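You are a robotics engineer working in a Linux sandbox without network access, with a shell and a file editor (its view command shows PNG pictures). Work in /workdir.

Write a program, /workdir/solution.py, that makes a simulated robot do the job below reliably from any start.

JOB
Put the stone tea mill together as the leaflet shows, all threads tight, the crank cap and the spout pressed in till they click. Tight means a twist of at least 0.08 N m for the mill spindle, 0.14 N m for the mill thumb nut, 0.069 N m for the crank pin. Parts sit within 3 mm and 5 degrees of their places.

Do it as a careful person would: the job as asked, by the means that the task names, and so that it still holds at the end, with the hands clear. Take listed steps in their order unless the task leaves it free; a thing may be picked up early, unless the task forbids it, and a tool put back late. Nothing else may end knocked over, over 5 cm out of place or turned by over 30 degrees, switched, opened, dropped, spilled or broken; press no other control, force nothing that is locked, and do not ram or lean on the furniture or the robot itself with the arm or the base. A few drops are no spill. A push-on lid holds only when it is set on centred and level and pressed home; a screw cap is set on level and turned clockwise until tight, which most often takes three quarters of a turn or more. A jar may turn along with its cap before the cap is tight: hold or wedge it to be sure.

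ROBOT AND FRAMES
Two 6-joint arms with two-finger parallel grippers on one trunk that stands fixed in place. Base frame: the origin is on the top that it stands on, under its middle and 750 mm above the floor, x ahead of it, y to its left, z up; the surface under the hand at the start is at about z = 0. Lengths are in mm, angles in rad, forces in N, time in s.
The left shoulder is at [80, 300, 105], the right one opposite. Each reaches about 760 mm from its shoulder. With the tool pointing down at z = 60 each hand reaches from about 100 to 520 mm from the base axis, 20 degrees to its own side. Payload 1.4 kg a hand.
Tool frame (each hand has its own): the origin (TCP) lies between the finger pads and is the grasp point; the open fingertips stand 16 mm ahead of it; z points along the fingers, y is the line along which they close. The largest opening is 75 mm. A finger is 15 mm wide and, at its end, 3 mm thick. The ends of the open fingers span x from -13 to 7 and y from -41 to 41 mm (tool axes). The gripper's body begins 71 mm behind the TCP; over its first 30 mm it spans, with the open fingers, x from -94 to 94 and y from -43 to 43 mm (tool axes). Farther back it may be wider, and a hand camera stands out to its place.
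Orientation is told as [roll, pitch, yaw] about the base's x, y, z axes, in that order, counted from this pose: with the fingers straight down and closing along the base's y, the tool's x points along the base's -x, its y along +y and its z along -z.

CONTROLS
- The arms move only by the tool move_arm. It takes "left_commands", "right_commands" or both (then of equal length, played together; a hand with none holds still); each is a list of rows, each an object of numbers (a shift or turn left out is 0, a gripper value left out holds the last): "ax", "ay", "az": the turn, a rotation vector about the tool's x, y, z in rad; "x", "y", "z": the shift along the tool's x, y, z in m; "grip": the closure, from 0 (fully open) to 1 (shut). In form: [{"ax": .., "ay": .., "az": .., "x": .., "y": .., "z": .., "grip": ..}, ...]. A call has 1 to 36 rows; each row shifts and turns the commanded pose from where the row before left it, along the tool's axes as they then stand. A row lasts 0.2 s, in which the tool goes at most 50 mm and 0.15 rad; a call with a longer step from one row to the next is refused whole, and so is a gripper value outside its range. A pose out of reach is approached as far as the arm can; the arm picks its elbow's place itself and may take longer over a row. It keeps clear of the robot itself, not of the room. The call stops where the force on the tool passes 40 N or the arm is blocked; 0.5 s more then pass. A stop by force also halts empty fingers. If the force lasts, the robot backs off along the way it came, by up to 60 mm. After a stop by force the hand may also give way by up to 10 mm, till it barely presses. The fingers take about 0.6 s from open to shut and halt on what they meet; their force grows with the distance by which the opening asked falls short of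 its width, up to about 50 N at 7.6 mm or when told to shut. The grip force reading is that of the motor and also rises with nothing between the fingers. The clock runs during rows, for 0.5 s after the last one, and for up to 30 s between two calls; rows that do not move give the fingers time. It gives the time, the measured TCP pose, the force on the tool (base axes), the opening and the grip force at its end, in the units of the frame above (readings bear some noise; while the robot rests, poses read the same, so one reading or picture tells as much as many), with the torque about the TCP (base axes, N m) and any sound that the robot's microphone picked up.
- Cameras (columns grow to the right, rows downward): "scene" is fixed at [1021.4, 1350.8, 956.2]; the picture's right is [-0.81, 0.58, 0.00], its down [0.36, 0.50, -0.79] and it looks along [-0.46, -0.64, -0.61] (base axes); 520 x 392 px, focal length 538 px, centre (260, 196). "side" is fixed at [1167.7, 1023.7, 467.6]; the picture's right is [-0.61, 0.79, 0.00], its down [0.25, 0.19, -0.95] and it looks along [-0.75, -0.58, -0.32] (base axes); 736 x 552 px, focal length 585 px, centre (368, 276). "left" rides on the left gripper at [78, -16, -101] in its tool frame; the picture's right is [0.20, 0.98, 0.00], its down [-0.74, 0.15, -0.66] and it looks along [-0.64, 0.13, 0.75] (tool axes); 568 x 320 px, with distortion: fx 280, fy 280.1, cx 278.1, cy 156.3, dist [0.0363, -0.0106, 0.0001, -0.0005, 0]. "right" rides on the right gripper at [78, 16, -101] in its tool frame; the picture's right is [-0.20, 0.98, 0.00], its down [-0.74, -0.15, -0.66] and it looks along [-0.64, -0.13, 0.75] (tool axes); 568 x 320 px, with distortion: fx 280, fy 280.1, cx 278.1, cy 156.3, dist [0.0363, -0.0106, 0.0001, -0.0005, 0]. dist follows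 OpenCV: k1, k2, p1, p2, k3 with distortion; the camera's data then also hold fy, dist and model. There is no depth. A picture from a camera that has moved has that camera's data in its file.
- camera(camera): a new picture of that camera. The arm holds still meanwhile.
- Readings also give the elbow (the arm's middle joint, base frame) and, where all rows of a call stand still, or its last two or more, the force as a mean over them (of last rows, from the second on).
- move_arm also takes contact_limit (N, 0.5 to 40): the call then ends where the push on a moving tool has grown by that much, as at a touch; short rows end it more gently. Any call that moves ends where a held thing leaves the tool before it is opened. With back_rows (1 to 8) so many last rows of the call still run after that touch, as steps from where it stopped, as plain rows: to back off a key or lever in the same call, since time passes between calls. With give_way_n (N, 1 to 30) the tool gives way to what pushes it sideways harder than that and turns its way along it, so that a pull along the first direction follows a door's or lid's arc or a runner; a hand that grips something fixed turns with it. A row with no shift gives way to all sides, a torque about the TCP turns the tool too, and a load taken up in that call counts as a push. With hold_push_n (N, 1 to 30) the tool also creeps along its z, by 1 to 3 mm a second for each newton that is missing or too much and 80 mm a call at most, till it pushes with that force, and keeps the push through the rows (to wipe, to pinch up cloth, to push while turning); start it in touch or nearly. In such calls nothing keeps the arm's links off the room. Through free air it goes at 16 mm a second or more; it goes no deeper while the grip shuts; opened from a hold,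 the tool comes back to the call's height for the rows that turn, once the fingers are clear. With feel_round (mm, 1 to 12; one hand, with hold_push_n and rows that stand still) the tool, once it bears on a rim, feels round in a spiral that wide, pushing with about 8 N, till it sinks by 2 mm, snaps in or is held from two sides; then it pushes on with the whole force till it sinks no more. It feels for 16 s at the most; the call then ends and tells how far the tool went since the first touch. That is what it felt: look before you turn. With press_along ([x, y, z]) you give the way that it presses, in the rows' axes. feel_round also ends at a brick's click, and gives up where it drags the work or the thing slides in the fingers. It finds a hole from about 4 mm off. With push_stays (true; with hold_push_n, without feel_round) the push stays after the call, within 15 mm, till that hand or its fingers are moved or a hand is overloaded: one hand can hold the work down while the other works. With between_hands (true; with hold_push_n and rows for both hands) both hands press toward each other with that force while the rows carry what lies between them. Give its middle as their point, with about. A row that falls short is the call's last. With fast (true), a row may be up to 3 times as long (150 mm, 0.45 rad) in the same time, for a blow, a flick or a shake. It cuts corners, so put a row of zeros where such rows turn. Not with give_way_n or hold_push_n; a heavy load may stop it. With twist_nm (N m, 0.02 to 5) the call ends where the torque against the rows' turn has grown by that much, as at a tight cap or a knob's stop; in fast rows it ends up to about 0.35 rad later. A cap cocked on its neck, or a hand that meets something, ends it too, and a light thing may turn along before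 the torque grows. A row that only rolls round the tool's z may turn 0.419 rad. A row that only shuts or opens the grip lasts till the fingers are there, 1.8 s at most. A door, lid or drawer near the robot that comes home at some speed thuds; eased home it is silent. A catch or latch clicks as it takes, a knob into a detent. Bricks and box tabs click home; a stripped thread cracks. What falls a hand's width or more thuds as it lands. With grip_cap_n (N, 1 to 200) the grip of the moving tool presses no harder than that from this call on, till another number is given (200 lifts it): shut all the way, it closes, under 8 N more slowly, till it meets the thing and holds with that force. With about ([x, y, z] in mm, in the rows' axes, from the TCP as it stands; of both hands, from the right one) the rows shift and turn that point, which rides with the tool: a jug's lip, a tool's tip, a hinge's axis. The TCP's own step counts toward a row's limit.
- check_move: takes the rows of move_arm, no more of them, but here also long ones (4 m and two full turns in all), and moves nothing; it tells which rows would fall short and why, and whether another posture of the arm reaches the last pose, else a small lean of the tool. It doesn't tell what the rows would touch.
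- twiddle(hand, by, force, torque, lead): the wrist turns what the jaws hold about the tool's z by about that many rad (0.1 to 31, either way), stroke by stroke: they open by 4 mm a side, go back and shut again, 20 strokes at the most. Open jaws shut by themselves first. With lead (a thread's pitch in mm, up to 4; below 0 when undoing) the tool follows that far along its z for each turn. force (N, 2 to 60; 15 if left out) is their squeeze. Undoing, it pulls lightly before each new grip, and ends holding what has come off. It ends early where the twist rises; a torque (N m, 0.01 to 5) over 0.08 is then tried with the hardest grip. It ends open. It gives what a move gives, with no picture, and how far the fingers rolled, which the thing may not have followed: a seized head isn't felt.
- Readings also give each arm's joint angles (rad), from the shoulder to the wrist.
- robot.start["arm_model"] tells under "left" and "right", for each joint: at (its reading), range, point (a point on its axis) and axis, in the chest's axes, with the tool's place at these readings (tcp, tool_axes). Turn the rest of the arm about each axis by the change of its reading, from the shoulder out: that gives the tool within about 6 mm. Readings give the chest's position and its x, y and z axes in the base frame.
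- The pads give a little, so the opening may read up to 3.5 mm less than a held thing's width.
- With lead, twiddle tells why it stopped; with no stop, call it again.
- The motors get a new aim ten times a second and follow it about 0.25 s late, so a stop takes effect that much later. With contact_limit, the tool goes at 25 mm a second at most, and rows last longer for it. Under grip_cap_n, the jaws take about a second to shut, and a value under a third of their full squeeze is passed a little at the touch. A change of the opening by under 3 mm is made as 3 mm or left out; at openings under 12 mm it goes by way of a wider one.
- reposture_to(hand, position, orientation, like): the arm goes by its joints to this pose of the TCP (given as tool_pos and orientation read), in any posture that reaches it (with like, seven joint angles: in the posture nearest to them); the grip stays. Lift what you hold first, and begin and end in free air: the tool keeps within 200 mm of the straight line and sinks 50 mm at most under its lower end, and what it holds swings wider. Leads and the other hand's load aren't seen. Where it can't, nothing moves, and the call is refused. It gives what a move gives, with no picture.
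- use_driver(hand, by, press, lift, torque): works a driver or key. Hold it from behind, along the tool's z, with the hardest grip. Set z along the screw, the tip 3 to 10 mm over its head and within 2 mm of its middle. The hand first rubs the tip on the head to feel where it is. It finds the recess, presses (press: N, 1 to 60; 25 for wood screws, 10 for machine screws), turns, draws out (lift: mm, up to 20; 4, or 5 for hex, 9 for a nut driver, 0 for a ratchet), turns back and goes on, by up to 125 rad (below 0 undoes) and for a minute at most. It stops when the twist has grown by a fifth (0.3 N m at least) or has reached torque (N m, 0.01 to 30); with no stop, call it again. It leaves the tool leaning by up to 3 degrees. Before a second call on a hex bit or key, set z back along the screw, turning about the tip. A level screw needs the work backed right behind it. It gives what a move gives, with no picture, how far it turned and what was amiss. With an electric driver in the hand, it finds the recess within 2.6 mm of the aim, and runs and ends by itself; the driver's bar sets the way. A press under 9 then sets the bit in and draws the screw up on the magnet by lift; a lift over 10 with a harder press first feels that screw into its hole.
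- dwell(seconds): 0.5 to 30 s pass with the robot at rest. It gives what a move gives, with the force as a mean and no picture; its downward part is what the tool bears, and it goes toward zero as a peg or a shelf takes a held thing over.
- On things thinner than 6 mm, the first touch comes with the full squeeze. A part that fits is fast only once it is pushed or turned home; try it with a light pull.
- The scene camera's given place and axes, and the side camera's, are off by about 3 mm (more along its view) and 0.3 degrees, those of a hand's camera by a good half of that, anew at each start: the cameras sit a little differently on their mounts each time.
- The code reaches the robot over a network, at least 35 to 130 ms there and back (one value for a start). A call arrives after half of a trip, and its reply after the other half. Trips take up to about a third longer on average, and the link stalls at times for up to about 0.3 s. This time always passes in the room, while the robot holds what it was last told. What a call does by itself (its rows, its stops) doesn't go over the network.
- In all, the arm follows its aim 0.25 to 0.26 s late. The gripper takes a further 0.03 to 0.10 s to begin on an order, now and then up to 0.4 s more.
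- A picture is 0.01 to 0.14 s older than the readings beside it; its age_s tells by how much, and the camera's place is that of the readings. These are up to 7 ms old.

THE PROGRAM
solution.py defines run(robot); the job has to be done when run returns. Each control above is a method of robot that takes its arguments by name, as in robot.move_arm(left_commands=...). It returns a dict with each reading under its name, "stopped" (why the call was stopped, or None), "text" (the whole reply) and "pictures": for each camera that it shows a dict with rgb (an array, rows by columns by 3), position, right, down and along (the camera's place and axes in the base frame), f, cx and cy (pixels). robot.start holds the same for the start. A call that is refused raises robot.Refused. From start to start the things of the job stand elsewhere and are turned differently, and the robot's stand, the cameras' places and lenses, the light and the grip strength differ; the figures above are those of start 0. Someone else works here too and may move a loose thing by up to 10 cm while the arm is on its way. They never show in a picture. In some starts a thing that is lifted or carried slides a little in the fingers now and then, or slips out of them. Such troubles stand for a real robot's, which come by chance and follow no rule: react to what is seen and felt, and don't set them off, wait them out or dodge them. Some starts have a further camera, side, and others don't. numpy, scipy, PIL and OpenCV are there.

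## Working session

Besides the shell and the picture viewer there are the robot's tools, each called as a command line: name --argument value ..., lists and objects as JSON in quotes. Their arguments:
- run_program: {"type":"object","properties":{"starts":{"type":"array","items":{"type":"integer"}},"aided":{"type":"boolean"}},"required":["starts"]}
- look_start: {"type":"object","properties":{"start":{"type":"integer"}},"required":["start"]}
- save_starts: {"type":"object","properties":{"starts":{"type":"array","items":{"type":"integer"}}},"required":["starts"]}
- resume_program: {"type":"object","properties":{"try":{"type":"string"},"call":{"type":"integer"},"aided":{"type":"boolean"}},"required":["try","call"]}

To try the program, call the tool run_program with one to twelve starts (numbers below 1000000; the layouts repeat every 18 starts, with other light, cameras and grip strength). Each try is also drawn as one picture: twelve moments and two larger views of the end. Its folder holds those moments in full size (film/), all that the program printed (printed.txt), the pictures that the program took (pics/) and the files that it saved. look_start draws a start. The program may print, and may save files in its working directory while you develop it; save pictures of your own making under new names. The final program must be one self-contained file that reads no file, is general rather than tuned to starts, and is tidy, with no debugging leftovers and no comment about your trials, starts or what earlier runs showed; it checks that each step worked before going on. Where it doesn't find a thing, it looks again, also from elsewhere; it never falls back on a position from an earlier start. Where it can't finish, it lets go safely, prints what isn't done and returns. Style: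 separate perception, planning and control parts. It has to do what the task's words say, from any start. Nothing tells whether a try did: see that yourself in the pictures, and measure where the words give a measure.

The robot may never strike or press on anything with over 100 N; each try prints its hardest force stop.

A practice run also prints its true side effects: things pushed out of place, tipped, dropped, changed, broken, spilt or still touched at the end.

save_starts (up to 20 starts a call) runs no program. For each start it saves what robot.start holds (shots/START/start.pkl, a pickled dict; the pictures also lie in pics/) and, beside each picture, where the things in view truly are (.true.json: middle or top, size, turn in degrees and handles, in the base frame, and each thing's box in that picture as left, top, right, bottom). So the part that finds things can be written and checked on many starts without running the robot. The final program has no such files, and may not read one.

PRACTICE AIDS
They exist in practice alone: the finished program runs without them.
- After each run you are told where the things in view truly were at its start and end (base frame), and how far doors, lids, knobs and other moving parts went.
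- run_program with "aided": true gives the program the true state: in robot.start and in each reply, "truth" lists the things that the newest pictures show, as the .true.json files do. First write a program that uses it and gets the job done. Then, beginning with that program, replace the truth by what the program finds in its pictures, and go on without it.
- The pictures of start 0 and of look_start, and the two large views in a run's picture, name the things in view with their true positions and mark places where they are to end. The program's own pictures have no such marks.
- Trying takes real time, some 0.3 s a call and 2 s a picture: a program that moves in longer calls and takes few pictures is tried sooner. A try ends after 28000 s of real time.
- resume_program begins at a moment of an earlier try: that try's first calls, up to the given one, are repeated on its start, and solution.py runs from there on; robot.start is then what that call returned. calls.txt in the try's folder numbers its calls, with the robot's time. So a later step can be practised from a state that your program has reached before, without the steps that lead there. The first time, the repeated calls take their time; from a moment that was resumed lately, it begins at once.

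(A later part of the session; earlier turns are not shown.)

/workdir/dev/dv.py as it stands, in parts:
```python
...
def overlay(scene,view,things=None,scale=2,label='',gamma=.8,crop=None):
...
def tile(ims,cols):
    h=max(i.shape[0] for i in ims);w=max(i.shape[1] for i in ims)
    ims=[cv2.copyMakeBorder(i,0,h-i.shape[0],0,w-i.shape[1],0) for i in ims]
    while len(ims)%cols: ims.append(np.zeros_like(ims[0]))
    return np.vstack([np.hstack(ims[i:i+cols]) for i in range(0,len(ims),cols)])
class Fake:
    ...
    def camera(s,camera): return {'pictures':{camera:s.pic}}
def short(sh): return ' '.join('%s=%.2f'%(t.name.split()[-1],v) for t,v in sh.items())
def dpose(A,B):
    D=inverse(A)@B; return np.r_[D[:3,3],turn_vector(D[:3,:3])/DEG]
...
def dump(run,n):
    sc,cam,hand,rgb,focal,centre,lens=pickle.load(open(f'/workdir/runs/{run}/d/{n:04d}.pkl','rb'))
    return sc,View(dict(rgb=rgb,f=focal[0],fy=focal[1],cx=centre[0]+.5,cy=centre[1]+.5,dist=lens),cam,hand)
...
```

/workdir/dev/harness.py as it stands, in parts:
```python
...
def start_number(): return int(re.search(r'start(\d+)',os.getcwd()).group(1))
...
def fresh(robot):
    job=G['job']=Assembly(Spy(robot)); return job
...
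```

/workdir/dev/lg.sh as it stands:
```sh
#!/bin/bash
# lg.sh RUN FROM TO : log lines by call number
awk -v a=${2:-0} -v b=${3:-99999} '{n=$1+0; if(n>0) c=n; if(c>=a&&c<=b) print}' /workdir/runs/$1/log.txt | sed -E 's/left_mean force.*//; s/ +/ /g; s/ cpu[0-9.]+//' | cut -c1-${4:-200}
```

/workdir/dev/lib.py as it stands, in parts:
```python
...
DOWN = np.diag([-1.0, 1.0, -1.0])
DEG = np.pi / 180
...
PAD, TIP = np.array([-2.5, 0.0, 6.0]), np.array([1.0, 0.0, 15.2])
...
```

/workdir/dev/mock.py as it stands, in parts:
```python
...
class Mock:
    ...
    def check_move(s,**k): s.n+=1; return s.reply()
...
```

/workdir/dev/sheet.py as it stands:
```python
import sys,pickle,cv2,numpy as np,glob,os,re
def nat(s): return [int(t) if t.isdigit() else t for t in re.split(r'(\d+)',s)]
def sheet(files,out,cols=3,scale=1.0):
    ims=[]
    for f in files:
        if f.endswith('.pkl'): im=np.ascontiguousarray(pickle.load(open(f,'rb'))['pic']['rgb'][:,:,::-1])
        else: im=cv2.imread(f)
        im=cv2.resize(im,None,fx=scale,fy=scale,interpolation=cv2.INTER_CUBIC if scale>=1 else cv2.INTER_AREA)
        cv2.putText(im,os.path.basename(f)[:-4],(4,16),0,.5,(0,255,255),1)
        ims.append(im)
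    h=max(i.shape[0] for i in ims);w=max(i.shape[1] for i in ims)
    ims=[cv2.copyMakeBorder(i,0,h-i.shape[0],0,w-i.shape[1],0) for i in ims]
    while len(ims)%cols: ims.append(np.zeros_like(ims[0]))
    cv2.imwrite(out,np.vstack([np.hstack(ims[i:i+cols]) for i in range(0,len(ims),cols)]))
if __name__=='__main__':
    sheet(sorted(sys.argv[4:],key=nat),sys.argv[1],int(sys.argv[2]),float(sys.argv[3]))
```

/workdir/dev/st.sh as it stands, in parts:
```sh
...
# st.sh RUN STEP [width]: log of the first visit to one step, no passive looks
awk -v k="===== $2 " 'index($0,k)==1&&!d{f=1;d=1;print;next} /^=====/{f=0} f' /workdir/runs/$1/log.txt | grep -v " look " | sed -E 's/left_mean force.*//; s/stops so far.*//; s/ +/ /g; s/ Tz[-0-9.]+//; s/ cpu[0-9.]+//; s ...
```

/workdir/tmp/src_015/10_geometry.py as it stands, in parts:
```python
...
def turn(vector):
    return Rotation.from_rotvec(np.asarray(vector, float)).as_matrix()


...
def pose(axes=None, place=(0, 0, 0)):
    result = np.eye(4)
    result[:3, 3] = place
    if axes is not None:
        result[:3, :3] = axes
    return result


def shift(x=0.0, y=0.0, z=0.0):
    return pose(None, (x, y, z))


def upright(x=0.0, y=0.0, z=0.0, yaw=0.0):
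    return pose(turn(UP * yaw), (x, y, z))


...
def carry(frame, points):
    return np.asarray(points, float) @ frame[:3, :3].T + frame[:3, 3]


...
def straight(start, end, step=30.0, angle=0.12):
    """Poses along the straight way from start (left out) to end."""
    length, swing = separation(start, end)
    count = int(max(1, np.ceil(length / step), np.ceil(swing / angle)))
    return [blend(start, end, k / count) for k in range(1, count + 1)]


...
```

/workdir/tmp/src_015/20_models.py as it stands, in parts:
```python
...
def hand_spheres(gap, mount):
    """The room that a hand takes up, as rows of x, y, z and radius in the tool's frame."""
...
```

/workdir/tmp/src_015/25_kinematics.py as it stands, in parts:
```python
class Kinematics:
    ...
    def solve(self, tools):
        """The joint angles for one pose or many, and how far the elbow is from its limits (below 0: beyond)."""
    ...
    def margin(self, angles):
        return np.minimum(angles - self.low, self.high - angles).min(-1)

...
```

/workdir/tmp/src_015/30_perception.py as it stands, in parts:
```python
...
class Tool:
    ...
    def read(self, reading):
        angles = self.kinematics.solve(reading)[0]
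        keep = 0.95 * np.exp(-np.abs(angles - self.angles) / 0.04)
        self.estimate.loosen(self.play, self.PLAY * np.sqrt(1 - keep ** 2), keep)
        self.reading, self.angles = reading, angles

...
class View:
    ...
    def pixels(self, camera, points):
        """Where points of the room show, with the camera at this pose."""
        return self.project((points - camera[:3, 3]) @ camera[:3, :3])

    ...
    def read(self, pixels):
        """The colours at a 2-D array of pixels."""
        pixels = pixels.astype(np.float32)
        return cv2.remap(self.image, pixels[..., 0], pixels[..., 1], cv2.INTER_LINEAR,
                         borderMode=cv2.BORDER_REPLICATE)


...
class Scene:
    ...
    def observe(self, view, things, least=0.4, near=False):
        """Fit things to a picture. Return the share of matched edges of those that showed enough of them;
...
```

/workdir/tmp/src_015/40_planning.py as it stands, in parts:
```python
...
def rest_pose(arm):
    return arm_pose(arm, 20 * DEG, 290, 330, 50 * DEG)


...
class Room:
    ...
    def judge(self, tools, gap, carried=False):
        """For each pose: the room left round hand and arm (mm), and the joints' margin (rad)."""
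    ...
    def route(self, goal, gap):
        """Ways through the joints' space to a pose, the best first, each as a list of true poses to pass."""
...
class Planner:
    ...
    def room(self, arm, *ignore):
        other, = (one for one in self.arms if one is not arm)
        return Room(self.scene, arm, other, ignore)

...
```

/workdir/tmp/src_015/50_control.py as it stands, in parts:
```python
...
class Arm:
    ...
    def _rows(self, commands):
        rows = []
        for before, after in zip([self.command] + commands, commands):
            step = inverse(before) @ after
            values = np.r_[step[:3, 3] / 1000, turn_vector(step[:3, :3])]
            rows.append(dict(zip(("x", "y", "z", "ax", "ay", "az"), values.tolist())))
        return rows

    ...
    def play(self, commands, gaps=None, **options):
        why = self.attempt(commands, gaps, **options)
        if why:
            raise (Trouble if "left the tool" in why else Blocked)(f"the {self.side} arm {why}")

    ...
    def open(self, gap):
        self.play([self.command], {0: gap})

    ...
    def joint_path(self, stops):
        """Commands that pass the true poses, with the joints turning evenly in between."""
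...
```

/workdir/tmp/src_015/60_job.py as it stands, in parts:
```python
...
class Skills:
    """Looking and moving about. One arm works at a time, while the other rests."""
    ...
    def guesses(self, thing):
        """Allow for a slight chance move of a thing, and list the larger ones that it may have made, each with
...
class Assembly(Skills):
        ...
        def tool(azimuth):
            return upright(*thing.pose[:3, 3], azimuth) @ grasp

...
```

```bash
cd /workdir && python3 dev/sheet.py tmp/a.png 3 0.5 runs/015_start50/v/{0677,0689,0695,0705,0718,0732}.jpg runs/015_start59/v/{0661,0679,0708}.jpg; dev/lg.sh 015_start59 640 770 170 | grep -v "CHECK\|SAVED\| look " | sed -E 's/ Tz[-0-9.]+//; s/ g0.0.*//; s/guesses . moved.*//; s/scan (base[^ ]*).*/\1/' | awk '/need/{printf " %s",$3; next}{printf "\n%s",$0}' | cut -c1-110 | head -75
```

```text
 640 1040.3 l set_on.travel n18 p(279,524,227) lag(-0.0,2.2,-5.1) F(-0,-1,-2) g18.8/21 rel(2.0,-0.0,20.0)(0.6,
 642 1041.7 l line_up.go n1 p(279,520,221) lag(-1.3,-0.1,-4.8) F(1,2,1) g18.8/22 rel(-1.7,1.0,13.5)(0.5,-0.5) 
 643 1042.5 l settle.slide n1 p(279,521,221) lag(-2.0,-1.4,-5.3) F(-0,0,-1) g18.8/22 rel(-1.3,0.9,12.9)(0.5,-0
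 644 1043.3 l settle.slide n1 p(280,521,221) lag(-2.0,-2.1,-4.5) F(-2,-2,-3) g18.8/22 rel(-0.6,-0.1,13.7)(0.4,
 646 1044.7 l line_up.go n1 p(281,524,218) lag(-0.8,-0.6,-3.8) F(1,0,0) g18.8/22 rel(1.7,-1.7,10.7)(-0.0,0.1) 
 647 1045.5 l settle.slide n1 p(279,521,218) lag(-1.4,-0.8,-4.4) F(1,1,1) g18.8/22 rel(-0.2,0.7,10.2)(-0.0,0.0
 648 1046.3 l settle.slide n1 p(279,521,218) lag(-1.7,-1.4,-4.4) F(-1,-0,-0) g18.8/22 rel(-0.5,0.4,10.2)(-0.0,
 649 1047.7 l lower.slide n4 p(279,521,208) lag(-1.6,-1.2,-3.4) F(1,2,0) g18.8/22 rel(-0.3,0.2,0.1)(-0.1,-0.0)
 650 1048.5 l lower.slide n1 p(279,521,207) lag(-1.7,-1.2,0.2) F(0,0,2) g18.8/22 rel(-0.1,0.0,-0.3)(-0.5,0.4) 
 651 1049.5 l let_go.open n1 p(279,521,206) lag(-1.8,-1.2,-0.9) F(-0,0,1) g33.7/0 
 652 1051.0 l let_go.go n4 p(266,508,247) lag(0.1,1.9,-5.1) F(-0,-0,-1) g33.7/0  lid=0.89
DONE hopper lid call 653 t 1051 in mill (0.2,-0.4,175.4) yaw 2
===== 9 powder bowl
 plan swing 27 deg
 655 1057.3 l shove.travel n13 p(382,652,56) lag(-3.2,-0.7,-2.2) F(-0,1,0) base=0.91
 657 1058.5 l shove.go n2 p(380,673,38) lag(0.7,-2.2,-2.7) F(0,-1,0)
 658 1059.8 l shove.go n3 p(377,673,18) lag(0.4,-2.3,-2.5) F(-3,-2,-0)
 659 1061.1 l shove.go n3 p(364,674,17) lag(3.9,-0.9,-3.7) F(3,0,1)
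 660 1062.3 l shove.go n3 p(357,672,17) lag(10.4,0.2,-4.7) F(4,0,0) base=0.36
 DOUBT mill base
TROUBLE powder bowl | the mill base isn't where it was | call 661 in swing.shove.look
 662 1064.0 l recover n3 p(358,672,17) lag(10.2,0.2,-4.8) F(2,0,0)
 663 1064.8 l recover.relax n1 p(359,672,17) lag(1.1,-0.1,-0.4) F(2,-1,3)
 664 1066.0 l let_go.open n1 p(357,673,27) lag(-0.8,0.9,10.6) F(0,-2,4) g71.5/0 
 665 1067.4 l let_go.go n4 p(367,638,42) lag(-4.5,1.3,-7.1) F(-0,-0,-0) g71.8/0 
 667 1074.5 l look_out.travel n23 p(316,500,376) lag(-0.5,2.7,-1.0) F(0,1,2) g74.8/0 
 668 base?0.93(281,525)
 670 1081.0 l look_out.travel n6 p(317,499,374) lag(-0.0,2.3,-2.6) F(2,1,4) g74.8/0 
 671 base!0.70(274,523)
 plan swing 21 deg
 673 1091.5 l shove.travel n17 p(363,657,54) lag(-2.4,-1.4,-2.9) F(-4,-2,-1) base=0.89
 675 1092.8 l shove.go n2 p(355,680,38) lag(0.3,-2.5,-2.0) F(-0,0,1)
 676 1094.0 l shove.go n3 p(354,678,18) lag(0.5,-3.9,-1.5) F(-0,-1,1)
 677 1095.2 l shove.go n3 p(343,678,16) lag(5.4,-2.5,-2.7) F(3,0,3)
 678 1096.4 l shove.go n3 p(335,678,17) lag(12.3,0.6,-3.4) F(4,1,-0) base=0.44
 DOUBT mill base
TROUBLE powder bowl | the mill base isn't where it was | call 679 in swing.shove.look
 680 1098.0 l recover n3 p(335,678,17) lag(12.3,0.5,-3.6) F(3,1,-0)
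 681 1098.8 l recover.relax n1 p(336,677,16) lag(0.7,-0.4,-0.6) F(-1,-1,1)
 682 1100.0 l let_go.open n1 p(329,677,28) lag(-6.1,-0.7,11.5) F(-2,-3,4) g71.3/0 
 683 1101.4 l let_go.go n4 p(350,643,41) lag(-3.9,-1.0,-8.0) F(-2,0,-0) g71.5/0 
 685 1106.8 l look_out.travel n14 p(353,347,286) lag(0.8,3.7,-2.0) F(2,1,2) g74.6/0 
 686 base?0.61(265,520)
 688 1117.3 l look_out.travel n25 p(187,601,372) lag(2.5,1.5,-4.6) F(0,-0,-2) g74.6/0 
 689 base?0.62(265,520)
 691 1124.2 l look_out.travel n6 p(184,602,373) lag(0.4,2.9,-4.4) F(1,0,1) g74.6/0 
 692 base?0.64(265,520)
 694 1134.3 l park.travel n19 p(331,402,328) lag(-1.9,2.7,-1.9) F(0,-0,-0) g74.6/0 
 696 1139.7 r look_out.travel n22 p(185,27,494) lag(4.5,-1.9,3.1) F(0,0,2) g75.0/0 
 697 base?0.59(264,520)
 699 1147.9 r park.travel n22 p(333,-400,332) lag(0.8,-0.4,1.0) F(-2,1,-3) g75.0/0 
 700 base!0.75(263,521)
 plan swing 18 deg
 702 1158.2 l shove.travel n17 p(340,666,57) lag(-0.8,-1.9,-2.8) F(3,0,0) g2.2/0  base=0.88
 704 1159.5 l shove.go n2 p(328,685,39) lag(-0.0,-3.6,-3.2) F(3,2,1)
 705 1160.7 l shove.go n3 p(328,686,20) lag(-0.8,-3.1,-2.3) F(0,-0,0)
 706 1161.9 l shove.go n3 p(316,683,17) lag(2.6,-1.6,-4.5) F(4,4,1)
 707 1163.1 l shove.go n3 p(310,681,17) lag(9.6,0.7,-5.8) F(3,1,1) base=0.31
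 DOUBT mill base
TROUBLE powder bowl | the mill base isn't where it was | call 708 in swing.shove.look
 709 1164.7 l recover n3 p(310,681,17) lag(9.6,0.7,-5.9) F(4,2,-1)
 710 1165.5 l recover.relax n1 p(311,681,17) lag(1.3,0.1,-0.6) F(0,-0,2)
 711 1166.7 l let_go.open n1 p(289,679,34) lag(-21.2,-2.8,17.3) F(-2,-5,5) g71.0/0 
 712 1168.1 l let_go.go n4 p(329,650,46) lag(-5.3,1.4,-1.8) F(-2,-1,-1) g72.1/0 
 714 1173.1 l look_out.travel n14 p(354,349,286) lag(1.6,5.4,-1.8) F(1,1,0) g75.0/0 
 715 base?0.56(252,517)
 717 1181.2 l look_out.travel n12 p(311,489,294) lag(0.0,-0.4,-3.8) F(2,0,2) g75.0/0 
 718 base?0.56(252,517)
 720 1188.7 l look_out.travel n15 p(372,226,389) lag(0.9,4.1,-1.9) F(0,1,1) g75.0/0 
 721 base?0.64(252,517)
 723 1198.6 l park.travel n18 p(332,400,329) lag(-0.8,1.1,-1.4) F(-0,-1,0) g75.0/0 
 725 1203.7 r look_out.travel n21 p(51,70,466) lag(4.8,-0.3,1.1) F(0,-0,3) g75.0/0 
 726 base!0.66(251,516)
 plan swing 12 deg
```

View /workdir/tmp/a.png

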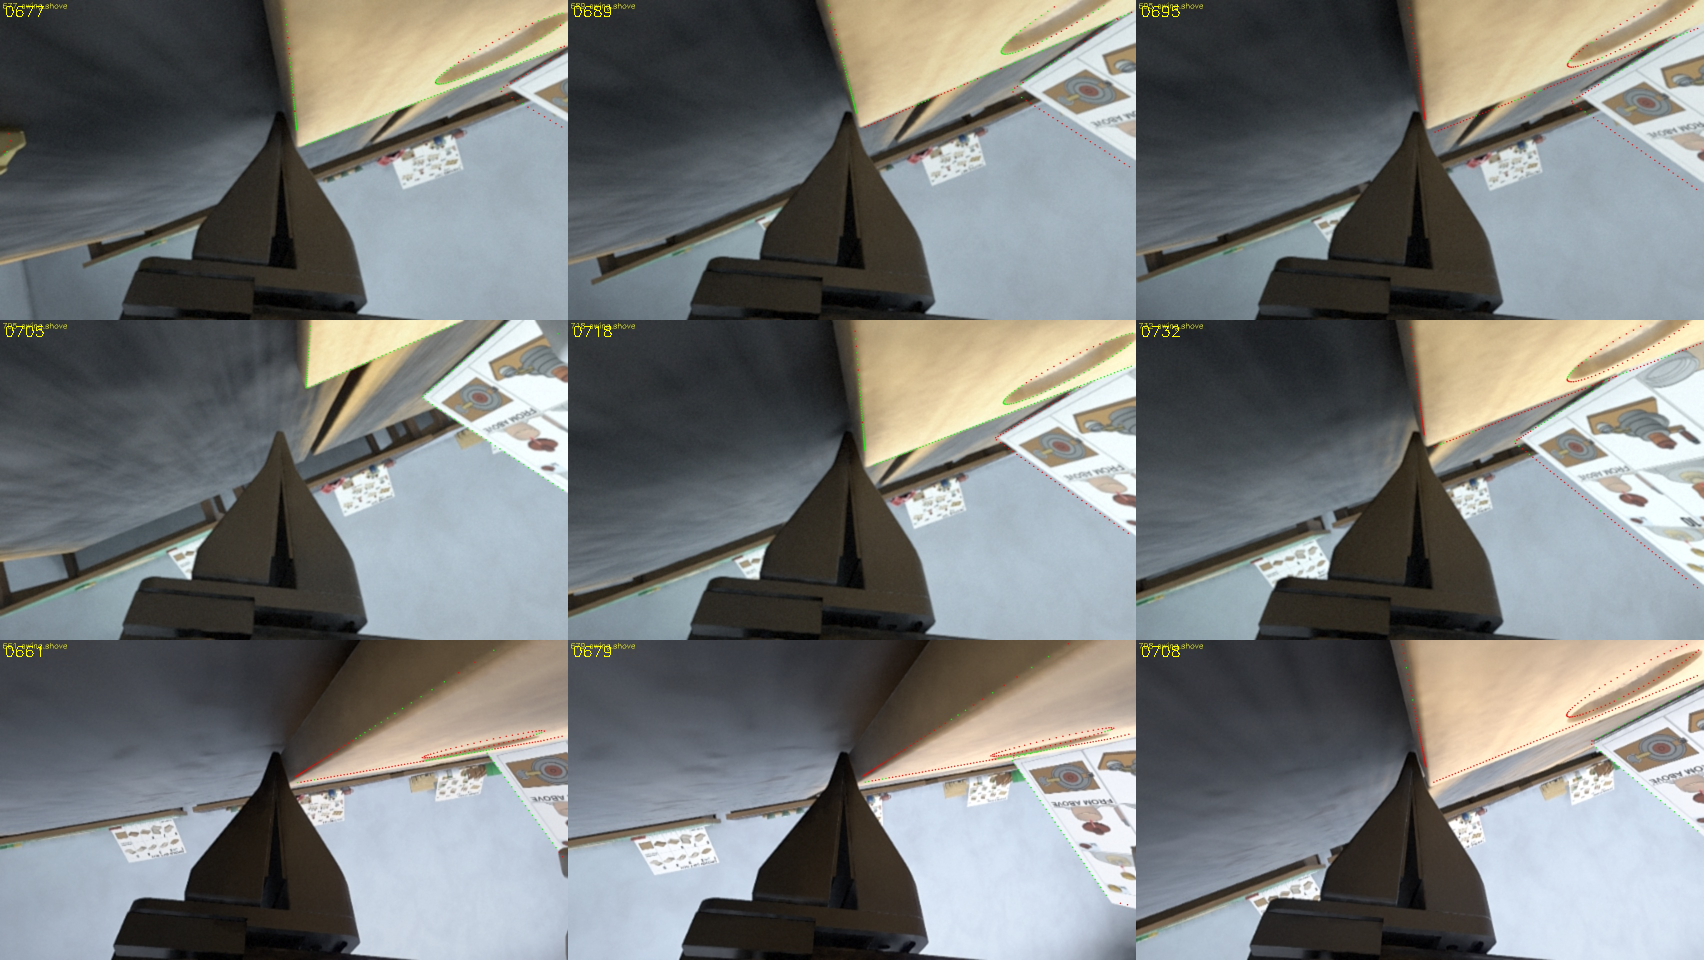

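```bash
cd /workdir && for x in 58:176:200 56:466:480 59:526:548 56:818:832; do IFS=: read s a b <<< $x; echo "=== $s"; dev/lg.sh 015_start$s $a $b 170 | grep -v " look \|CHECK\|SAVED" | sed -E 's/ Tz[-0-9.]+//; s/scan base.*((stone|crank)[^ ]*).*/scan \1/' | head -24; done; python3 dev/sheet.py tmp/a.png 3 0.5 runs/015_start58/v/{0185,0195}.jpg runs/015_start56/v/{0472,0827}.jpg runs/015_start59/v/053[0-9].jpg
```

```text
=== 58
 176 308.8 l settle.slide n1 p(277,536,192) lag(-14.0,-11.0,-29.4) F(0,0,-5) g43.5/55 rel(-0.3,-0.7,43.1)(-0.1,0.0) 
 177 309.5 l settle.slide n1 p(277,536,192) lag(-14.0,-11.2,-29.5) F(1,2,-5) g43.5/55 rel(-0.1,-0.0,43.0)(-0.2,0.1) 
 178 310.9 l lower.slide n4 p(276,535,180) lag(-14.9,-13.0,-29.8) F(-0,1,-5) g43.5/55 rel(-2.0,0.8,31.8)(-0.1,0.0) 
 179 312.0 l set_on.go n3 p(277,536,171) lag(-14.7,-13.6,-28.7) F(0,-1,-5) g43.5/55 rel(0.1,-0.8,22.0)(-0.4,0.3) 
 180 313.2 l set_on.go n3 p(277,537,159) lag(-14.9,-14.1,-28.9) F(0,2,-4) g43.5/55 rel(0.1,-0.1,10.7)(-0.1,0.0) 
 181 314.3 l lower.slide n3 p(279,537,150) lag(-13.2,-13.5,-23.5) F(-1,1,-0) g43.5/55 rel(0.9,-2.4,1.5)(-0.5,0.6) 
 182 315.9 l set_on.let_go n5 p(278,537,149) lag(0.2,0.1,5.7) F(-1,1,4) g43.5/55 
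 183 317.7 l let_go.open n1 p(278,537,149) lag(-0.2,0.4,5.9) F(0,0,-0) g56.6/0 
 184 319.1 l let_go.go n4 p(247,519,174) lag(0.4,0.0,-3.8) F(1,2,0) g56.6/0 
 185 need stone=0.37 guesses 1 moved (0.0,0.0,0.0) 0.0deg
 DOUBT runner stone
TROUBLE runner stone | the runner stone isn't where it was | call 185 in bring.look
 186 320.7 l recover n3 p(247,519,175) lag(0.2,-0.4,-3.3) F(2,-1,-1) g56.6/0 
 188 325.3 l look_out.travel n12 p(184,566,311) lag(-1.8,-2.5,-2.2) F(-1,-0,-2) g74.7/0 
 189 scan base!0.94(280,539) board!0.96(347,372) hopper!1.02(138,790) lid!0.86(148,909) bowl!0.85(451,241) sieve!1.03(339,256) spout!0.83(447,544) cup!1.11(401,50) leafle
 191 331.4 l look_out.travel n17 p(348,450,376) lag(-0.1,1.8,-0.0) F(-2,2,-3) g74.7/0 
 192 need stone=0.80 guesses 0 moved (0.2,-0.2,0.1) 0.2deg
 194 336.1 l look_out.travel n11 p(323,502,308) lag(0.2,1.4,-0.2) F(1,-1,-1) g74.7/0 
 195 need crank=0.15 guesses 6 moved (0.0,0.0,0.0) 0.0deg
 DOUBT crank
TROUBLE runner stone | the crank isn't where it was | call 195 in align.inspect.look
 196 338.0 l recover n3 p(323,502,308) lag(0.1,1.6,-0.2) F(-0,-0,-0) g74.7/0 
 198 342.2 l look_out.travel n11 p(377,370,375) lag(0.6,2.4,-0.6) F(-0,0,1) g74.7/0 
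 199 scan base!0.94(280,539) board!0.96(347,372) hopper!1.02(138,790) lid!0.86(148,910) bowl!0.85(451,241) sieve!1.03(339,256) spout!0.83(447,544) cup!1.11(401,50) leafle
=== 56
 466 need pin=0.85 guesses 0 moved (-0.3,0.0,0.1) 0.3deg
 468 888.3 r set_on.travel n11 p(252,-12,195) lag(-0.1,0.6,-2.8) F(-2,-2,-3) g11.0/33 rel(-0.6,-1.0,25.7)(-0.6,0.2) 
 469 need pin=0.75 guesses 17 moved (-0.1,-0.1,0.0) 0.2deg
 469 need base=1.00 guesses 0 moved (0.0,0.0,0.0) 0.0deg
 469 need crank=0.71 guesses 6 moved (-0.1,0.1,0.0) 0.2deg
 470 890.8 r line_up.go n1 p(253,-15,184) lag(-0.4,-0.9,-3.1) F(0,1,0) g11.0/34 rel(1.9,0.1,15.0)(-0.3,-0.0) 
 471 891.6 r settle.slide n1 p(252,-14,184) lag(-1.6,-1.6,-3.2) F(2,1,1) g11.0/33 rel(0.8,-1.1,14.9)(-0.3,-0.0) 
 472 need pin=0.75 guesses 17 moved (-0.0,-0.0,0.0) 0.1deg
 472 need crank=0.44 guesses 6 moved (0.0,0.0,0.0) 0.0deg
 DOUBT crank
TROUBLE crank pin | the crank isn't where it was | call 472 in bring.set_on.look
 473 894.8 r recover n3 p(252,-14,184) lag(-1.3,-1.9,-3.2) F(0,-0,-1) g11.0/33 rel(1.6,-0.5,14.9)(-0.4,0.2) 
 474 896.4 r recover.lift n5 p(253,-14,198) lag(-0.6,-2.0,-1.9) F(-0,-1,-1) g11.0/33 rel(1.1,0.4,29.2)(0.0,-0.2) 
 476 902.6 r look_out.travel n19 p(187,3,302) lag(-0.3,-2.1,-6.5) F(-1,0,-2) g11.0/33 
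 477 scan base!0.91(251,-89) board!0.94(190,89) hopper!0.80(351,-339) lid!0.91(347,-460) bowl!0.88(15,140) sieve!1.08(176,251) spout?0.67(648,-585) cup!1.03(147,405) leaf
 479 909.0 r set_on.travel n15 p(247,-11,197) lag(-3.3,0.2,0.3) F(-0,2,0) g11.0/33 rel(-0.4,-3.7,27.9)(0.1,0.3) 
 480 need pin=0.85 guesses 0 moved (0.0,0.0,-0.1) 0.1deg
 480 need base=1.00 guesses 0 moved (0.0,0.0,0.0) 0.0deg
 480 need crank=0.60 guesses 6 moved (0.0,-0.1,-0.0) 0.4deg
=== 59
 526 need grip=0.57 guesses 24 moved (-5.1,-3.7,1.9) 11.1deg
 526 need base=1.00 guesses 0 moved (0.0,0.0,0.0) 0.0deg
 526 need crank=0.80 guesses 0 moved (-0.0,0.1,-0.0) 0.1deg
 527 902.0 l line_up.go n2 p(308,449,229) lag(-1.8,-2.4,-0.4) F(1,1,1) g22.5/32 rel(0.5,-0.8,59.0)(0.4,-0.8) 
 528 902.9 l settle.slide n1 p(308,448,230) lag(-1.4,-2.7,-3.2) F(0,-0,-2) g22.5/31 rel(-0.2,-0.3,59.2)(0.4,-0.9) 
 529 903.7 l settle.slide n1 p(307,449,233) lag(-1.4,-2.0,-2.2) F(-0,-0,-2) g22.5/32 rel(0.8,-0.1,62.9)(0.3,-0.7) 
 530 904.5 l line_up.go n1 p(307,449,227) lag(-1.1,-1.7,4.0) F(-0,-0,3) g22.5/32 rel(0.6,-0.6,56.3)(-0.4,0.6) 
 531 905.3 l settle.slide n1 p(307,448,226) lag(-0.9,-1.6,10.1) F(-1,-1,6) g22.5/31 rel(0.4,-0.7,56.1)(-0.8,1.6) 
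 532 906.1 l settle.slide n1 p(308,449,226) lag(1.3,-0.3,16.1) F(-2,-1,6) g22.5/32 rel(1.6,-3.1,56.1)(-1.7,3.1) 
 533 906.9 l settle.slide n1 p(308,448,225) lag(3.9,0.4,21.7) F(-2,-2,6) g22.5/31 rel(0.9,-3.4,55.8)(-2.2,4.2) 
 534 need grip=0.64 guesses 25 moved (5.7,4.0,-0.3) 14.9deg
 534 need crank=0.62 guesses 6 moved (-0.0,-0.0,0.0) 2.6deg
 535 910.1 l line_up.go n3 p(316,455,225) lag(9.6,5.6,23.9) F(-2,-1,8) g22.5/32 rel(4.7,-5.4,51.9)(-1.3,2.1) 
TROUBLE crank grip | something is in the left hand's way | call 535 in bring.set_on.line_up.settle
 536 911.4 l recover n3 p(316,455,225) lag(9.7,5.6,23.9) F(-2,-2,7) g22.5/32 rel(4.7,-5.6,51.9)(-1.3,2.1) 
 537 912.4 l recover.relax n2 p(317,454,226) lag(0.9,-0.5,1.1) F(1,1,1) g22.5/32 rel(4.2,-6.6,53.0)(-1.5,2.5) 
 538 914.0 l recover.lift n5 p(314,453,238) lag(-2.0,-1.9,-0.1) F(-1,-0,-1) g22.5/31 rel(2.9,-3.3,64.7)(-1.2,2.0) 
 540 916.7 l set_on.travel n9 p(309,450,240) lag(-1.8,-2.4,0.3) F(-1,-3,-3) g22.5/32 rel(-2.4,2.0,66.3)(0.1,-0.1) 
 541 need grip=0.76 guesses 10 moved (0.2,0.0,-0.2) 0.3deg
 541 need base=1.00 guesses 0 moved (0.0,0.0,0.0) 0.0deg
 541 need crank=0.85 guesses 0 moved (-0.0,-0.0,0.0) 0.4deg
 542 918.4 l line_up.go n1 p(310,452,235) lag(-0.8,-2.9,-0.4) F(2,1,2) g22.5/31 rel(-0.3,-0.1,61.4)(-0.0,-0.3) 
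 543 919.2 l line_up.go n1 p(309,452,224) lag(-1.7,-2.8,0.0) F(3,2,2) g22.5/32 rel(0.1,1.1,50.4)(-0.1,-0.3) 
 544 need grip=0.73 guesses 10 moved (0.2,0.0,-0.2) 0.1deg
=== 56
 822 1420.6 r recover n3 p(237,-243,97) lag(-1.8,-1.4,4.0) F(1,-1,-1) g71.8/0 
 plan swing 0 deg
 plan transfer left cost 4.2 stop (365,135)
 824 1429.2 r park.travel n16 p(333,-398,336) lag(0.6,0.5,6.0) F(-0,-1,1) g71.8/0 
 826 1436.0 l reach_for.travel n29 p(57,-96,96) lag(-5.5,-0.6,9.6) F(0,2,0) g46.0/0 
 827 need spout=0.77 guesses 2 moved (-0.4,-0.0,0.1) 179.3deg
TROUBLE bamboo spout | the bamboo spout lies otherwise than planned | call 827 in bring.pick.reach_for
 828 1437.7 l recover n3 p(57,-94,93) lag(0.1,0.1,-0.6) F(0,0,0) g46.0/0 
 plan swing 0 deg
 plan transfer right cost 1.5 stop False
 830 1446.8 l park.travel n26 p(336,392,330) lag(3.0,-7.4,-0.3) F(0,0,1) g46.0/0 
 832 1452.9 r reach_for.travel n26 p(35,-164,91) lag(0.1,-2.6,6.7) F(-1,1,1) g46.7/0 
```

View /workdir/tmp/a.png

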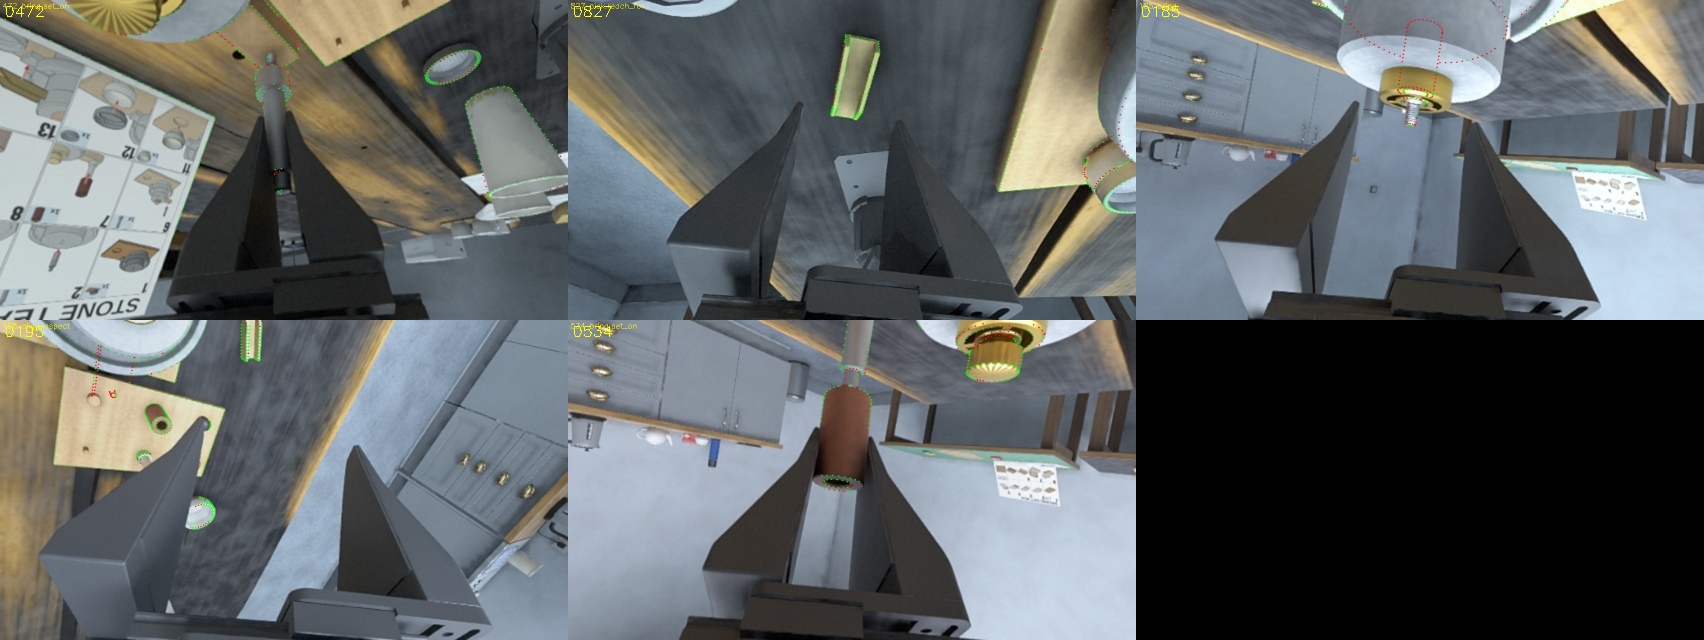

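```bash
cd /workdir && dev/lg.sh 015_start59 516 526 170 | grep -v "CHECK\|SAVED" | sed -E 's/ Tz[-0-9.]+//'; dev/lg.sh 015_start58 168 175 170 | grep "need\|look "; dev/lg.sh 015_start58 185 185 170; cat > tmp/r1.py <<'E'
import sys; sys.path.insert(0,'/workdir/dev')
from dv import *
ims=[]
for run,n,name,half in (('015_start58',185,'runner stone',110),('015_start59',526,'crank grip',70),('015_start59',524,'crank grip',70),('015_start56',472,'crank',70)):
    try: sc,v=dump(run,n)
    except Exception as e: print(e); continue
    t=sc[name]; c=v.pixels(v.camera.pose,carry(t.pose,t.middle)); x0,y0=np.clip(np.round(c-half),0,v.size-2*half).astype(int); box=(x0,y0,x0+2*half,y0+2*half)
    a=overlay(sc,v,[t],440/2/half,f'{n} before',crop=box); P=t.pose
    print(n,short(sc.observe(v,[t],0)),dpose(P,t.pose))
    ims+=[np.vstack([a,overlay(sc,v,[t],440/2/half,f'{n} after',crop=box)])]
cv2.imwrite('tmp/a.png',tile(ims,4))
E
python3 tmp/r1.py
```

```text
 516 886.1 l reach_for.go n3 p(335,366,66) lag(-1.2,-3.1,2.1) F(2,-1,0) g48.2/0 
 517 look reach_for.look cam(-0.4,-1.6,0.3) base=0.86 board=0.99 cap=0.96 hopper=1.00 spout=0.91 leaflet=1.00 
 517 need grip=0.84 guesses 0 moved (0.0,0.4,-0.0) 0.0deg
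 518 887.6 l reach_for.go n2 p(335,379,52) lag(-0.7,-3.6,2.4) F(0,-0,0) g48.2/0 
 519 888.5 l reach_for.go n1 p(335,381,46) lag(-1.3,-3.5,2.2) F(-0,-2,0) g48.2/0 
 520 890.1 l pick.close n1 p(336,383,44) lag(-0.6,-2.4,0.9) F(-2,-0,0) g23.1/34 
 521 891.7 l pick.lift n5 p(335,382,56) lag(-1.5,-2.7,-3.1) F(-1,-0,-0) g23.0/34 
 522 892.5 l lift.go n1 p(336,383,75) lag(-1.4,-2.3,-2.4) F(-0,0,-1) g23.0/34 
 523 look pick.look cam(0.1,-1.2,-0.0) base=0.89 board=0.98 cap=0.89 hopper=0.86 spout=0.95 leaflet=1.00 
 523 need grip=0.90 guesses 0 moved (0.5,0.7,0.5) 0.3deg
 525 899.1 l set_on.travel n24 p(302,446,241) lag(-3.6,-3.3,2.6) F(-0,0,2) g22.5/32 rel(-1.2,4.7,68.7)(-0.2,0.1) 
 526 look set_on.look cam(0.1,-0.3,-0.1) stone=0.70 nut=0.76 lid=0.82 spout=0.87 
 526 need grip=0.57 guesses 24 moved (-5.1,-3.7,1.9) 11.1deg
 526 need base=1.00 guesses 0 moved (0.0,0.0,0.0) 0.0deg
 526 need crank=0.80 guesses 0 moved (-0.0,0.1,-0.0) 0.1deg
 168 need stone=0.81 guesses 0 moved (-0.4,-0.1,-0.0) 0.2deg
 171 need stone=0.76 guesses 3 moved (0.0,0.0,-0.0) 0.0deg
 171 need base=1.00 guesses 0 moved (0.0,0.0,0.0) 0.0deg
 174 need stone=0.77 guesses 3 moved (0.0,0.0,-0.0) 0.0deg
 185 look bring.look cam(-0.2,0.2,-0.2) base=0.88 spindle=0.47 crank=0.75 crank(-0.2,0.1,-5.0)
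 185 need stone=0.37 guesses 1 moved (0.0,0.0,0.0) 0.0deg
 DOUBT runner stone
TROUBLE runner stone | the runner stone isn't where it was | call 185 in bring.look
SAVED t185 call 185 t 319.1
185 stone=0.73 [ 0.21  0.04 -0.28  0.1  -0.14 -0.  ]
526 grip=0.37 [-0.1  -0.04 -0.04 -0.01  0.08 -0.01]
[Errno 2] No such file or directory: '/workdir/runs/015_start59/d/0524.pkl'
472 crank=0.54 [-0.01 -0.07  0.    0.01  0.   -0.02]
```

View /workdir/tmp/a.png

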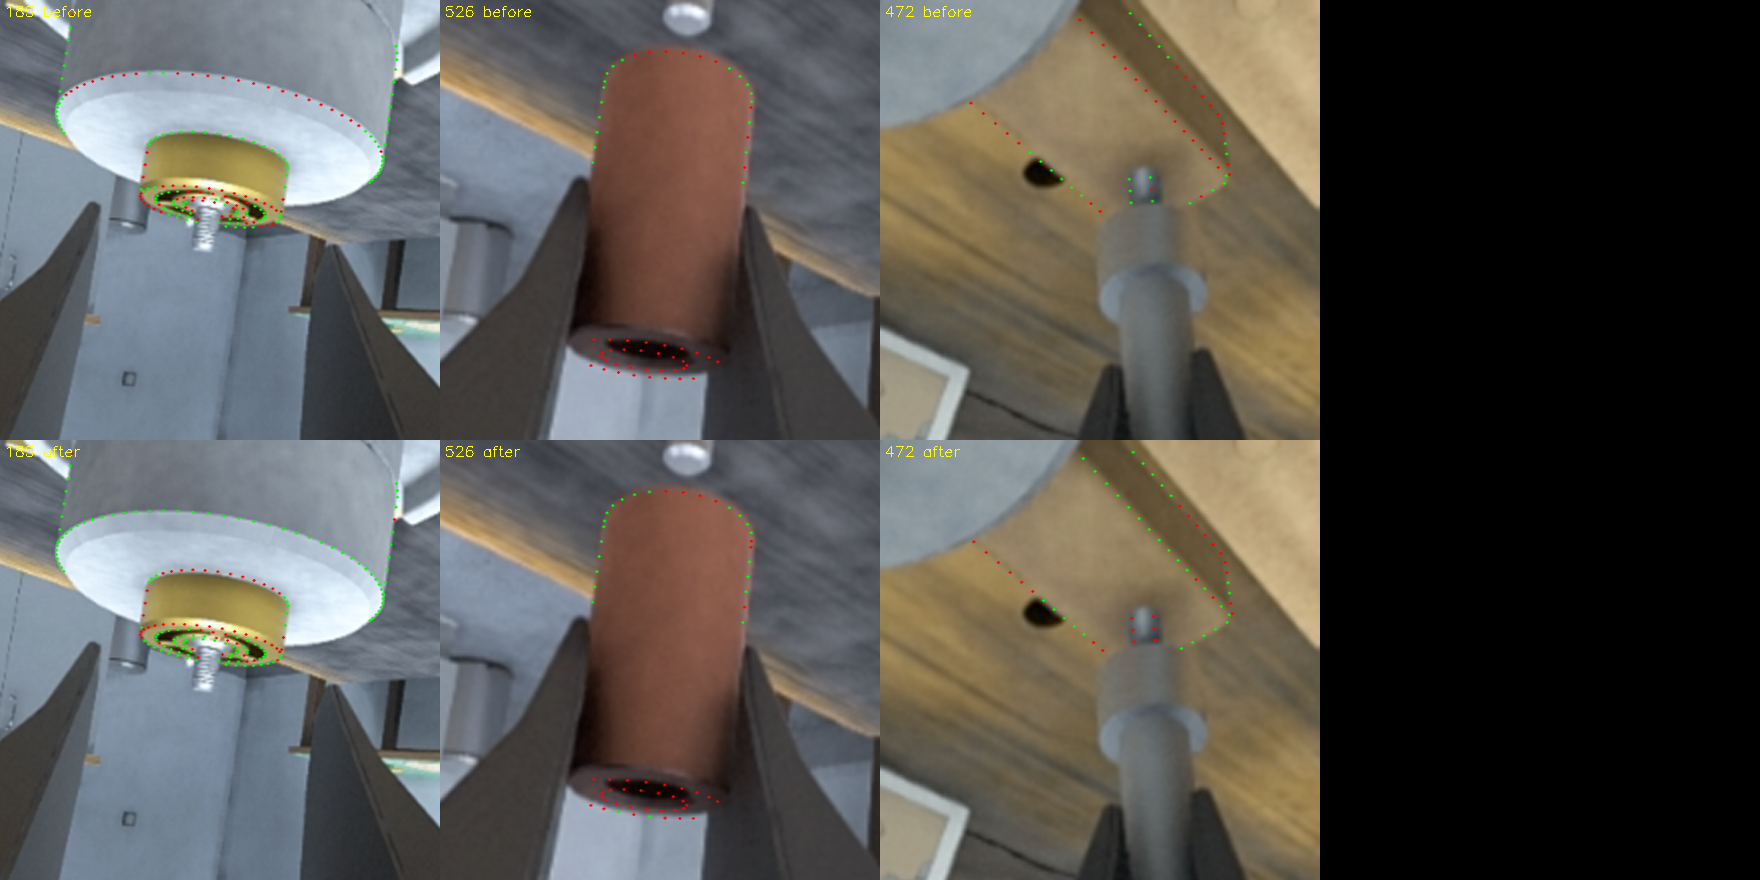

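```bash
cd /workdir && cat tmp/q3.py; cat > tmp/r2.py <<'E'
import sys; sys.path.insert(0,'/workdir/dev')
from dv import *
run='015_start59'; name='crank grip'
L={n:dump(run,n)[0][name].local for n in (523,526,534,541,544)}
for n in L: print(n,dpose(L[523],L[n]))
sc,v=dump(run,526); t=sc[name]; job=Skills.__new__(Skills); job.scene=sc; job.crank=sc['crank']
g=job.guesses(t); s0=sc.state; P=t.local
plumb = pose(turn((0, np.arctan2(*-t.parent.pose[2, (0, 2)]), 0)), PAD)
extra=[(0.1, partial(t.loosen, np.r_[0.1 * drop, 0.15, 1, 0.004, 0.002 * drop, 0.004], plumb,np.r_[0, 0, drop, 0, 0, 0])) for drop in (0,1.5)]
for h,f in extra+g:
    f(); sh=sc.observe(v,[t],0); print(h,f.args[2][[2,4]],short(sh),dpose(P,t.local)); sc.state=s0
E
python3 tmp/r2.py
```

```text
"""held-part tracking on saved views: false guesses and detection of simulated drops"""
import sys; sys.path.insert(0,'/workdir/dev')
from dv import *
class J(Skills):
    def __init__(s,sc): s.scene=sc; s.crank=sc['crank']; s.runner=sc['runner stone']
res={}
for s in map(int,sys.argv[1:]):
    run=f'014_start{s}'; prev=None
    for l in open(f'runs/{run}/log.txt'):
        m=re.match(r' *(\d+) +need (\w+)=',l)
        if 'pick.close' in l: prev='first'
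        if not m: continue
        n=int(m.group(1)); sc,v=dump(run,n); upgrade(sc)
        held=[t for t in sc.things.values() if t.parent is v.camera.parent and t.name.endswith(m.group(2))]
        if not held: continue
        t=held[0]; sc.observe(v,[o for o in sc.in_view(v) if not o.rides_on(Tool)],.5)
        if prev!='first': sc.estimate.mean[t.block]=0; t.nominal=keep
        st=sc.state; out=[]
        for drop in (0,5):
            sc.state=st; t.nominal=t.nominal@shift(z=drop); P=t.pose
            top=sc.choose(v,[t],J(sc).guesses(t),.45); D=(t.pose-P)[:3,3]+(0,0,drop); out.append((top,np.hypot(*D[:2]),D[2]))
            if not drop: keep=t.local
        res.setdefault(t.name,[]).append((s,n,out)); prev=None
for name,R in res.items():
    A=np.array([r[2] for r in R]); print(name,len(R),'share',np.percentile(A[:,0,0],[0,10,50]),'moved',[(s,n,np.round(o[0],1).tolist()) for s,n,o in R if np.hypot(*o[0][1:])>1.6],'missed',[(s,n,np.round(o[1],1).tolist()) for s,n,o in R if np.hypot(o[1][1]-o[0][1],o[1][2]-o[0][2])>1.5])
523 [0. 0. 0. 0. 0. 0.]
526 [ 1.59 -0.17  0.65  0.34  0.07  0.15]
534 [-4.68 -0.28  2.63  0.2  11.17  0.17]
541 [ 1.93 -0.15  0.39  0.3  -3.73  0.15]
544 [ 2.14 -0.11  0.16  0.35 -3.44  0.15]
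0.1 [0 0] grip=0.57 [ 0.56  0.02 -1.35 -0.03 -0.4   0.03]
0.1 [1.5 0. ] grip=0.63 [ 0.68  0.02 -1.52 -0.07 -0.35  0.03]
0.1 [3.5 0. ] grip=0.64 [ 1.06  0.02 -1.72 -0.17 -0.56  0.03]
0.1 [5.5 0. ] grip=0.41 [-0.17 -0.05 -5.7   0.02  0.11 -0.  ]
0.1 [7.5 0. ] grip=0.36 [ 0.39 -0.04 -6.16  0.04 -0.17  0.  ]
0.1 [9.5 0. ] grip=0.36 [ 1.56  0.   -7.14  0.02 -0.36  0.01]
0.1 [11.5  0. ] grip=0.37 [ 1.68  0.01 -8.86  0.04 -0.89  0.01]
0.1 [13.5  0. ] grip=0.22 [  0.38  -0.06 -14.     0.01   0.1    0.  ]
0.1 [15.5  0. ] grip=0.23 [  1.87   0.01 -15.1    0.02  -0.6    0.01]
0.1 [17.5  0. ] grip=0.25 [  3.51   0.08 -16.4    0.04  -1.51   0.01]
0.1 [19.5  0. ] grip=0.24 [  3.23   0.05 -18.59   0.    -1.5    0.01]
0.1 [21.5  0. ] grip=0.26 [  5.05   0.12 -19.81   0.06  -2.78   0.02]
0.22 [0 0] grip=0.75 [ 1.84  0.01 -1.18 -0.1  -3.06  0.01]
0.22 [0.  0.1] grip=0.59 [-3.94  0.01  0.92  0.11  6.11 -0.02]
0.22 [ 0.  -0.1] grip=0.76 [ 1.87  0.01 -1.05 -0.07 -3.85  0.01]
0.22 [0.  0.2] grip=0.79 [-6.28 -0.08  1.96 -0.13 11.1  -0.02]
0.22 [ 0.  -0.2] grip=0.77 [ 3.12  0.05 -1.09  0.04 -8.18  0.02]
0.22 [0.  0.3] grip=0.56 [-8.04 -0.03  1.47 -0.02 16.72 -0.04]
0.22 [ 0.  -0.3] grip=0.54 [  4.15   0.13   1.3    0.19 -11.1    0.04]
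0.22 [5 0] grip=0.78 [ 1.98  0.03 -1.34 -0.11 -2.76  0.01]
0.22 [5.  0.1] grip=0.62 [-3.63  0.02  0.79  0.09  5.95 -0.02]
0.22 [ 5.  -0.1] grip=0.78 [ 2.06  0.   -1.12 -0.1  -3.9   0.01]
0.22 [5.  0.2] grip=0.72 [-5.96 -0.09  1.87 -0.13 11.11 -0.02]
0.22 [ 5.  -0.2] grip=0.75 [ 3.21  0.05 -1.14  0.05 -8.26  0.02]
0.22 [5.  0.3] grip=0.58 [-7.72 -0.09  1.31 -0.1  16.95 -0.03]
0.22 [ 5.  -0.3] grip=0.71 [  3.58   0.09  -0.91   0.28 -11.01   0.05]
```

```bash
cd /workdir && cat > solution.py <<'E'
import sys; sys.path.insert(0,'/workdir/dev')
from harness import *
def run(robot):
    job=fresh(robot); k=start_number(); rng=np.random.default_rng(k)
    for arm in job.arms: arm.play(straight(arm.command,rest_pose(arm)))
    arm=job.arms[k%2]; room=job.planner.room(arm); K=arm.kinematics; out=[]; t0=time.time()
    while time.time()-t0<780 and len(out)<1500:
        place=np.r_[rng.uniform(-20,280),rng.uniform(-480,480),rng.choice([rng.uniform(14,45),rng.uniform(14,160)])]
        x,y=place[:2]-K.base
        T=upright(*place,np.arctan2(y,x)+rng.uniform(-110,110)*DEG)@pose(turn((0,-rng.uniform(-35,55)*DEG,0))@DOWN)
        H=hand_spheres(75,arm.mount); P=carry(T,H[:,:3])
        if (P[:,2]-H[:,3]).min()<2: continue
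        top=rng.choice([60,100]); back=rng.choice([0,1.])
        line=np.array([shift(z=h*(1-back))@T@shift(z=-h*back) for h in np.linspace(top,0,11)])
        q,m=K.solve(line)
        if min(m.min(),K.margin(q).min())<.06: continue
        r=room.judge(shift(z=0)@line,75)[0]
        d=[np.linalg.norm(P[:,:2]-c,axis=1).min() for c in ((0,0),(60,300),(60,-300))]
        if min(d)>150 or r[0]<5: continue
        stops=next(room.route(line[0],75),None) if rng.random()<2 else None
        if stops is None: continue
        cmds=arm.joint_path(stops); cmds=[cmds[i] for i in np.unique(np.linspace(0,len(cmds)-1,24).round().astype(int))]+list(line[1:])
        try: text=robot.check_move(**{arm.side+'_commands':arm._rows(cmds)})['text']
        except robot.Refused as e: text='refused '+str(e)
        out.append((np.array(cmds),text))
        if len(out)%50==0: pickle.dump((arm.side,job.arms[1-k%2].tool.reading,out),open('checks.pkl','wb'))
    pickle.dump((arm.side,job.arms[1-k%2].tool.reading,out),open('checks.pkl','wb')); print(len(out),sum('short' in t for _,t in out))
E
cat > tmp/x.py <<'E'
import sys; sys.path.insert(0,'/workdir/dev')
from harness import *
from mock import Mock
os.makedirs('/workdir/tmp/mock_start1',exist_ok=True); os.chdir('/workdir/tmp/mock_start1')
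m=Mock(1); exec(open('/workdir/solution.py').read().replace('780','20')); run(m)
E
OMP_NUM_THREADS=1 python3 tmp/x.py
```

```text
262 0
```

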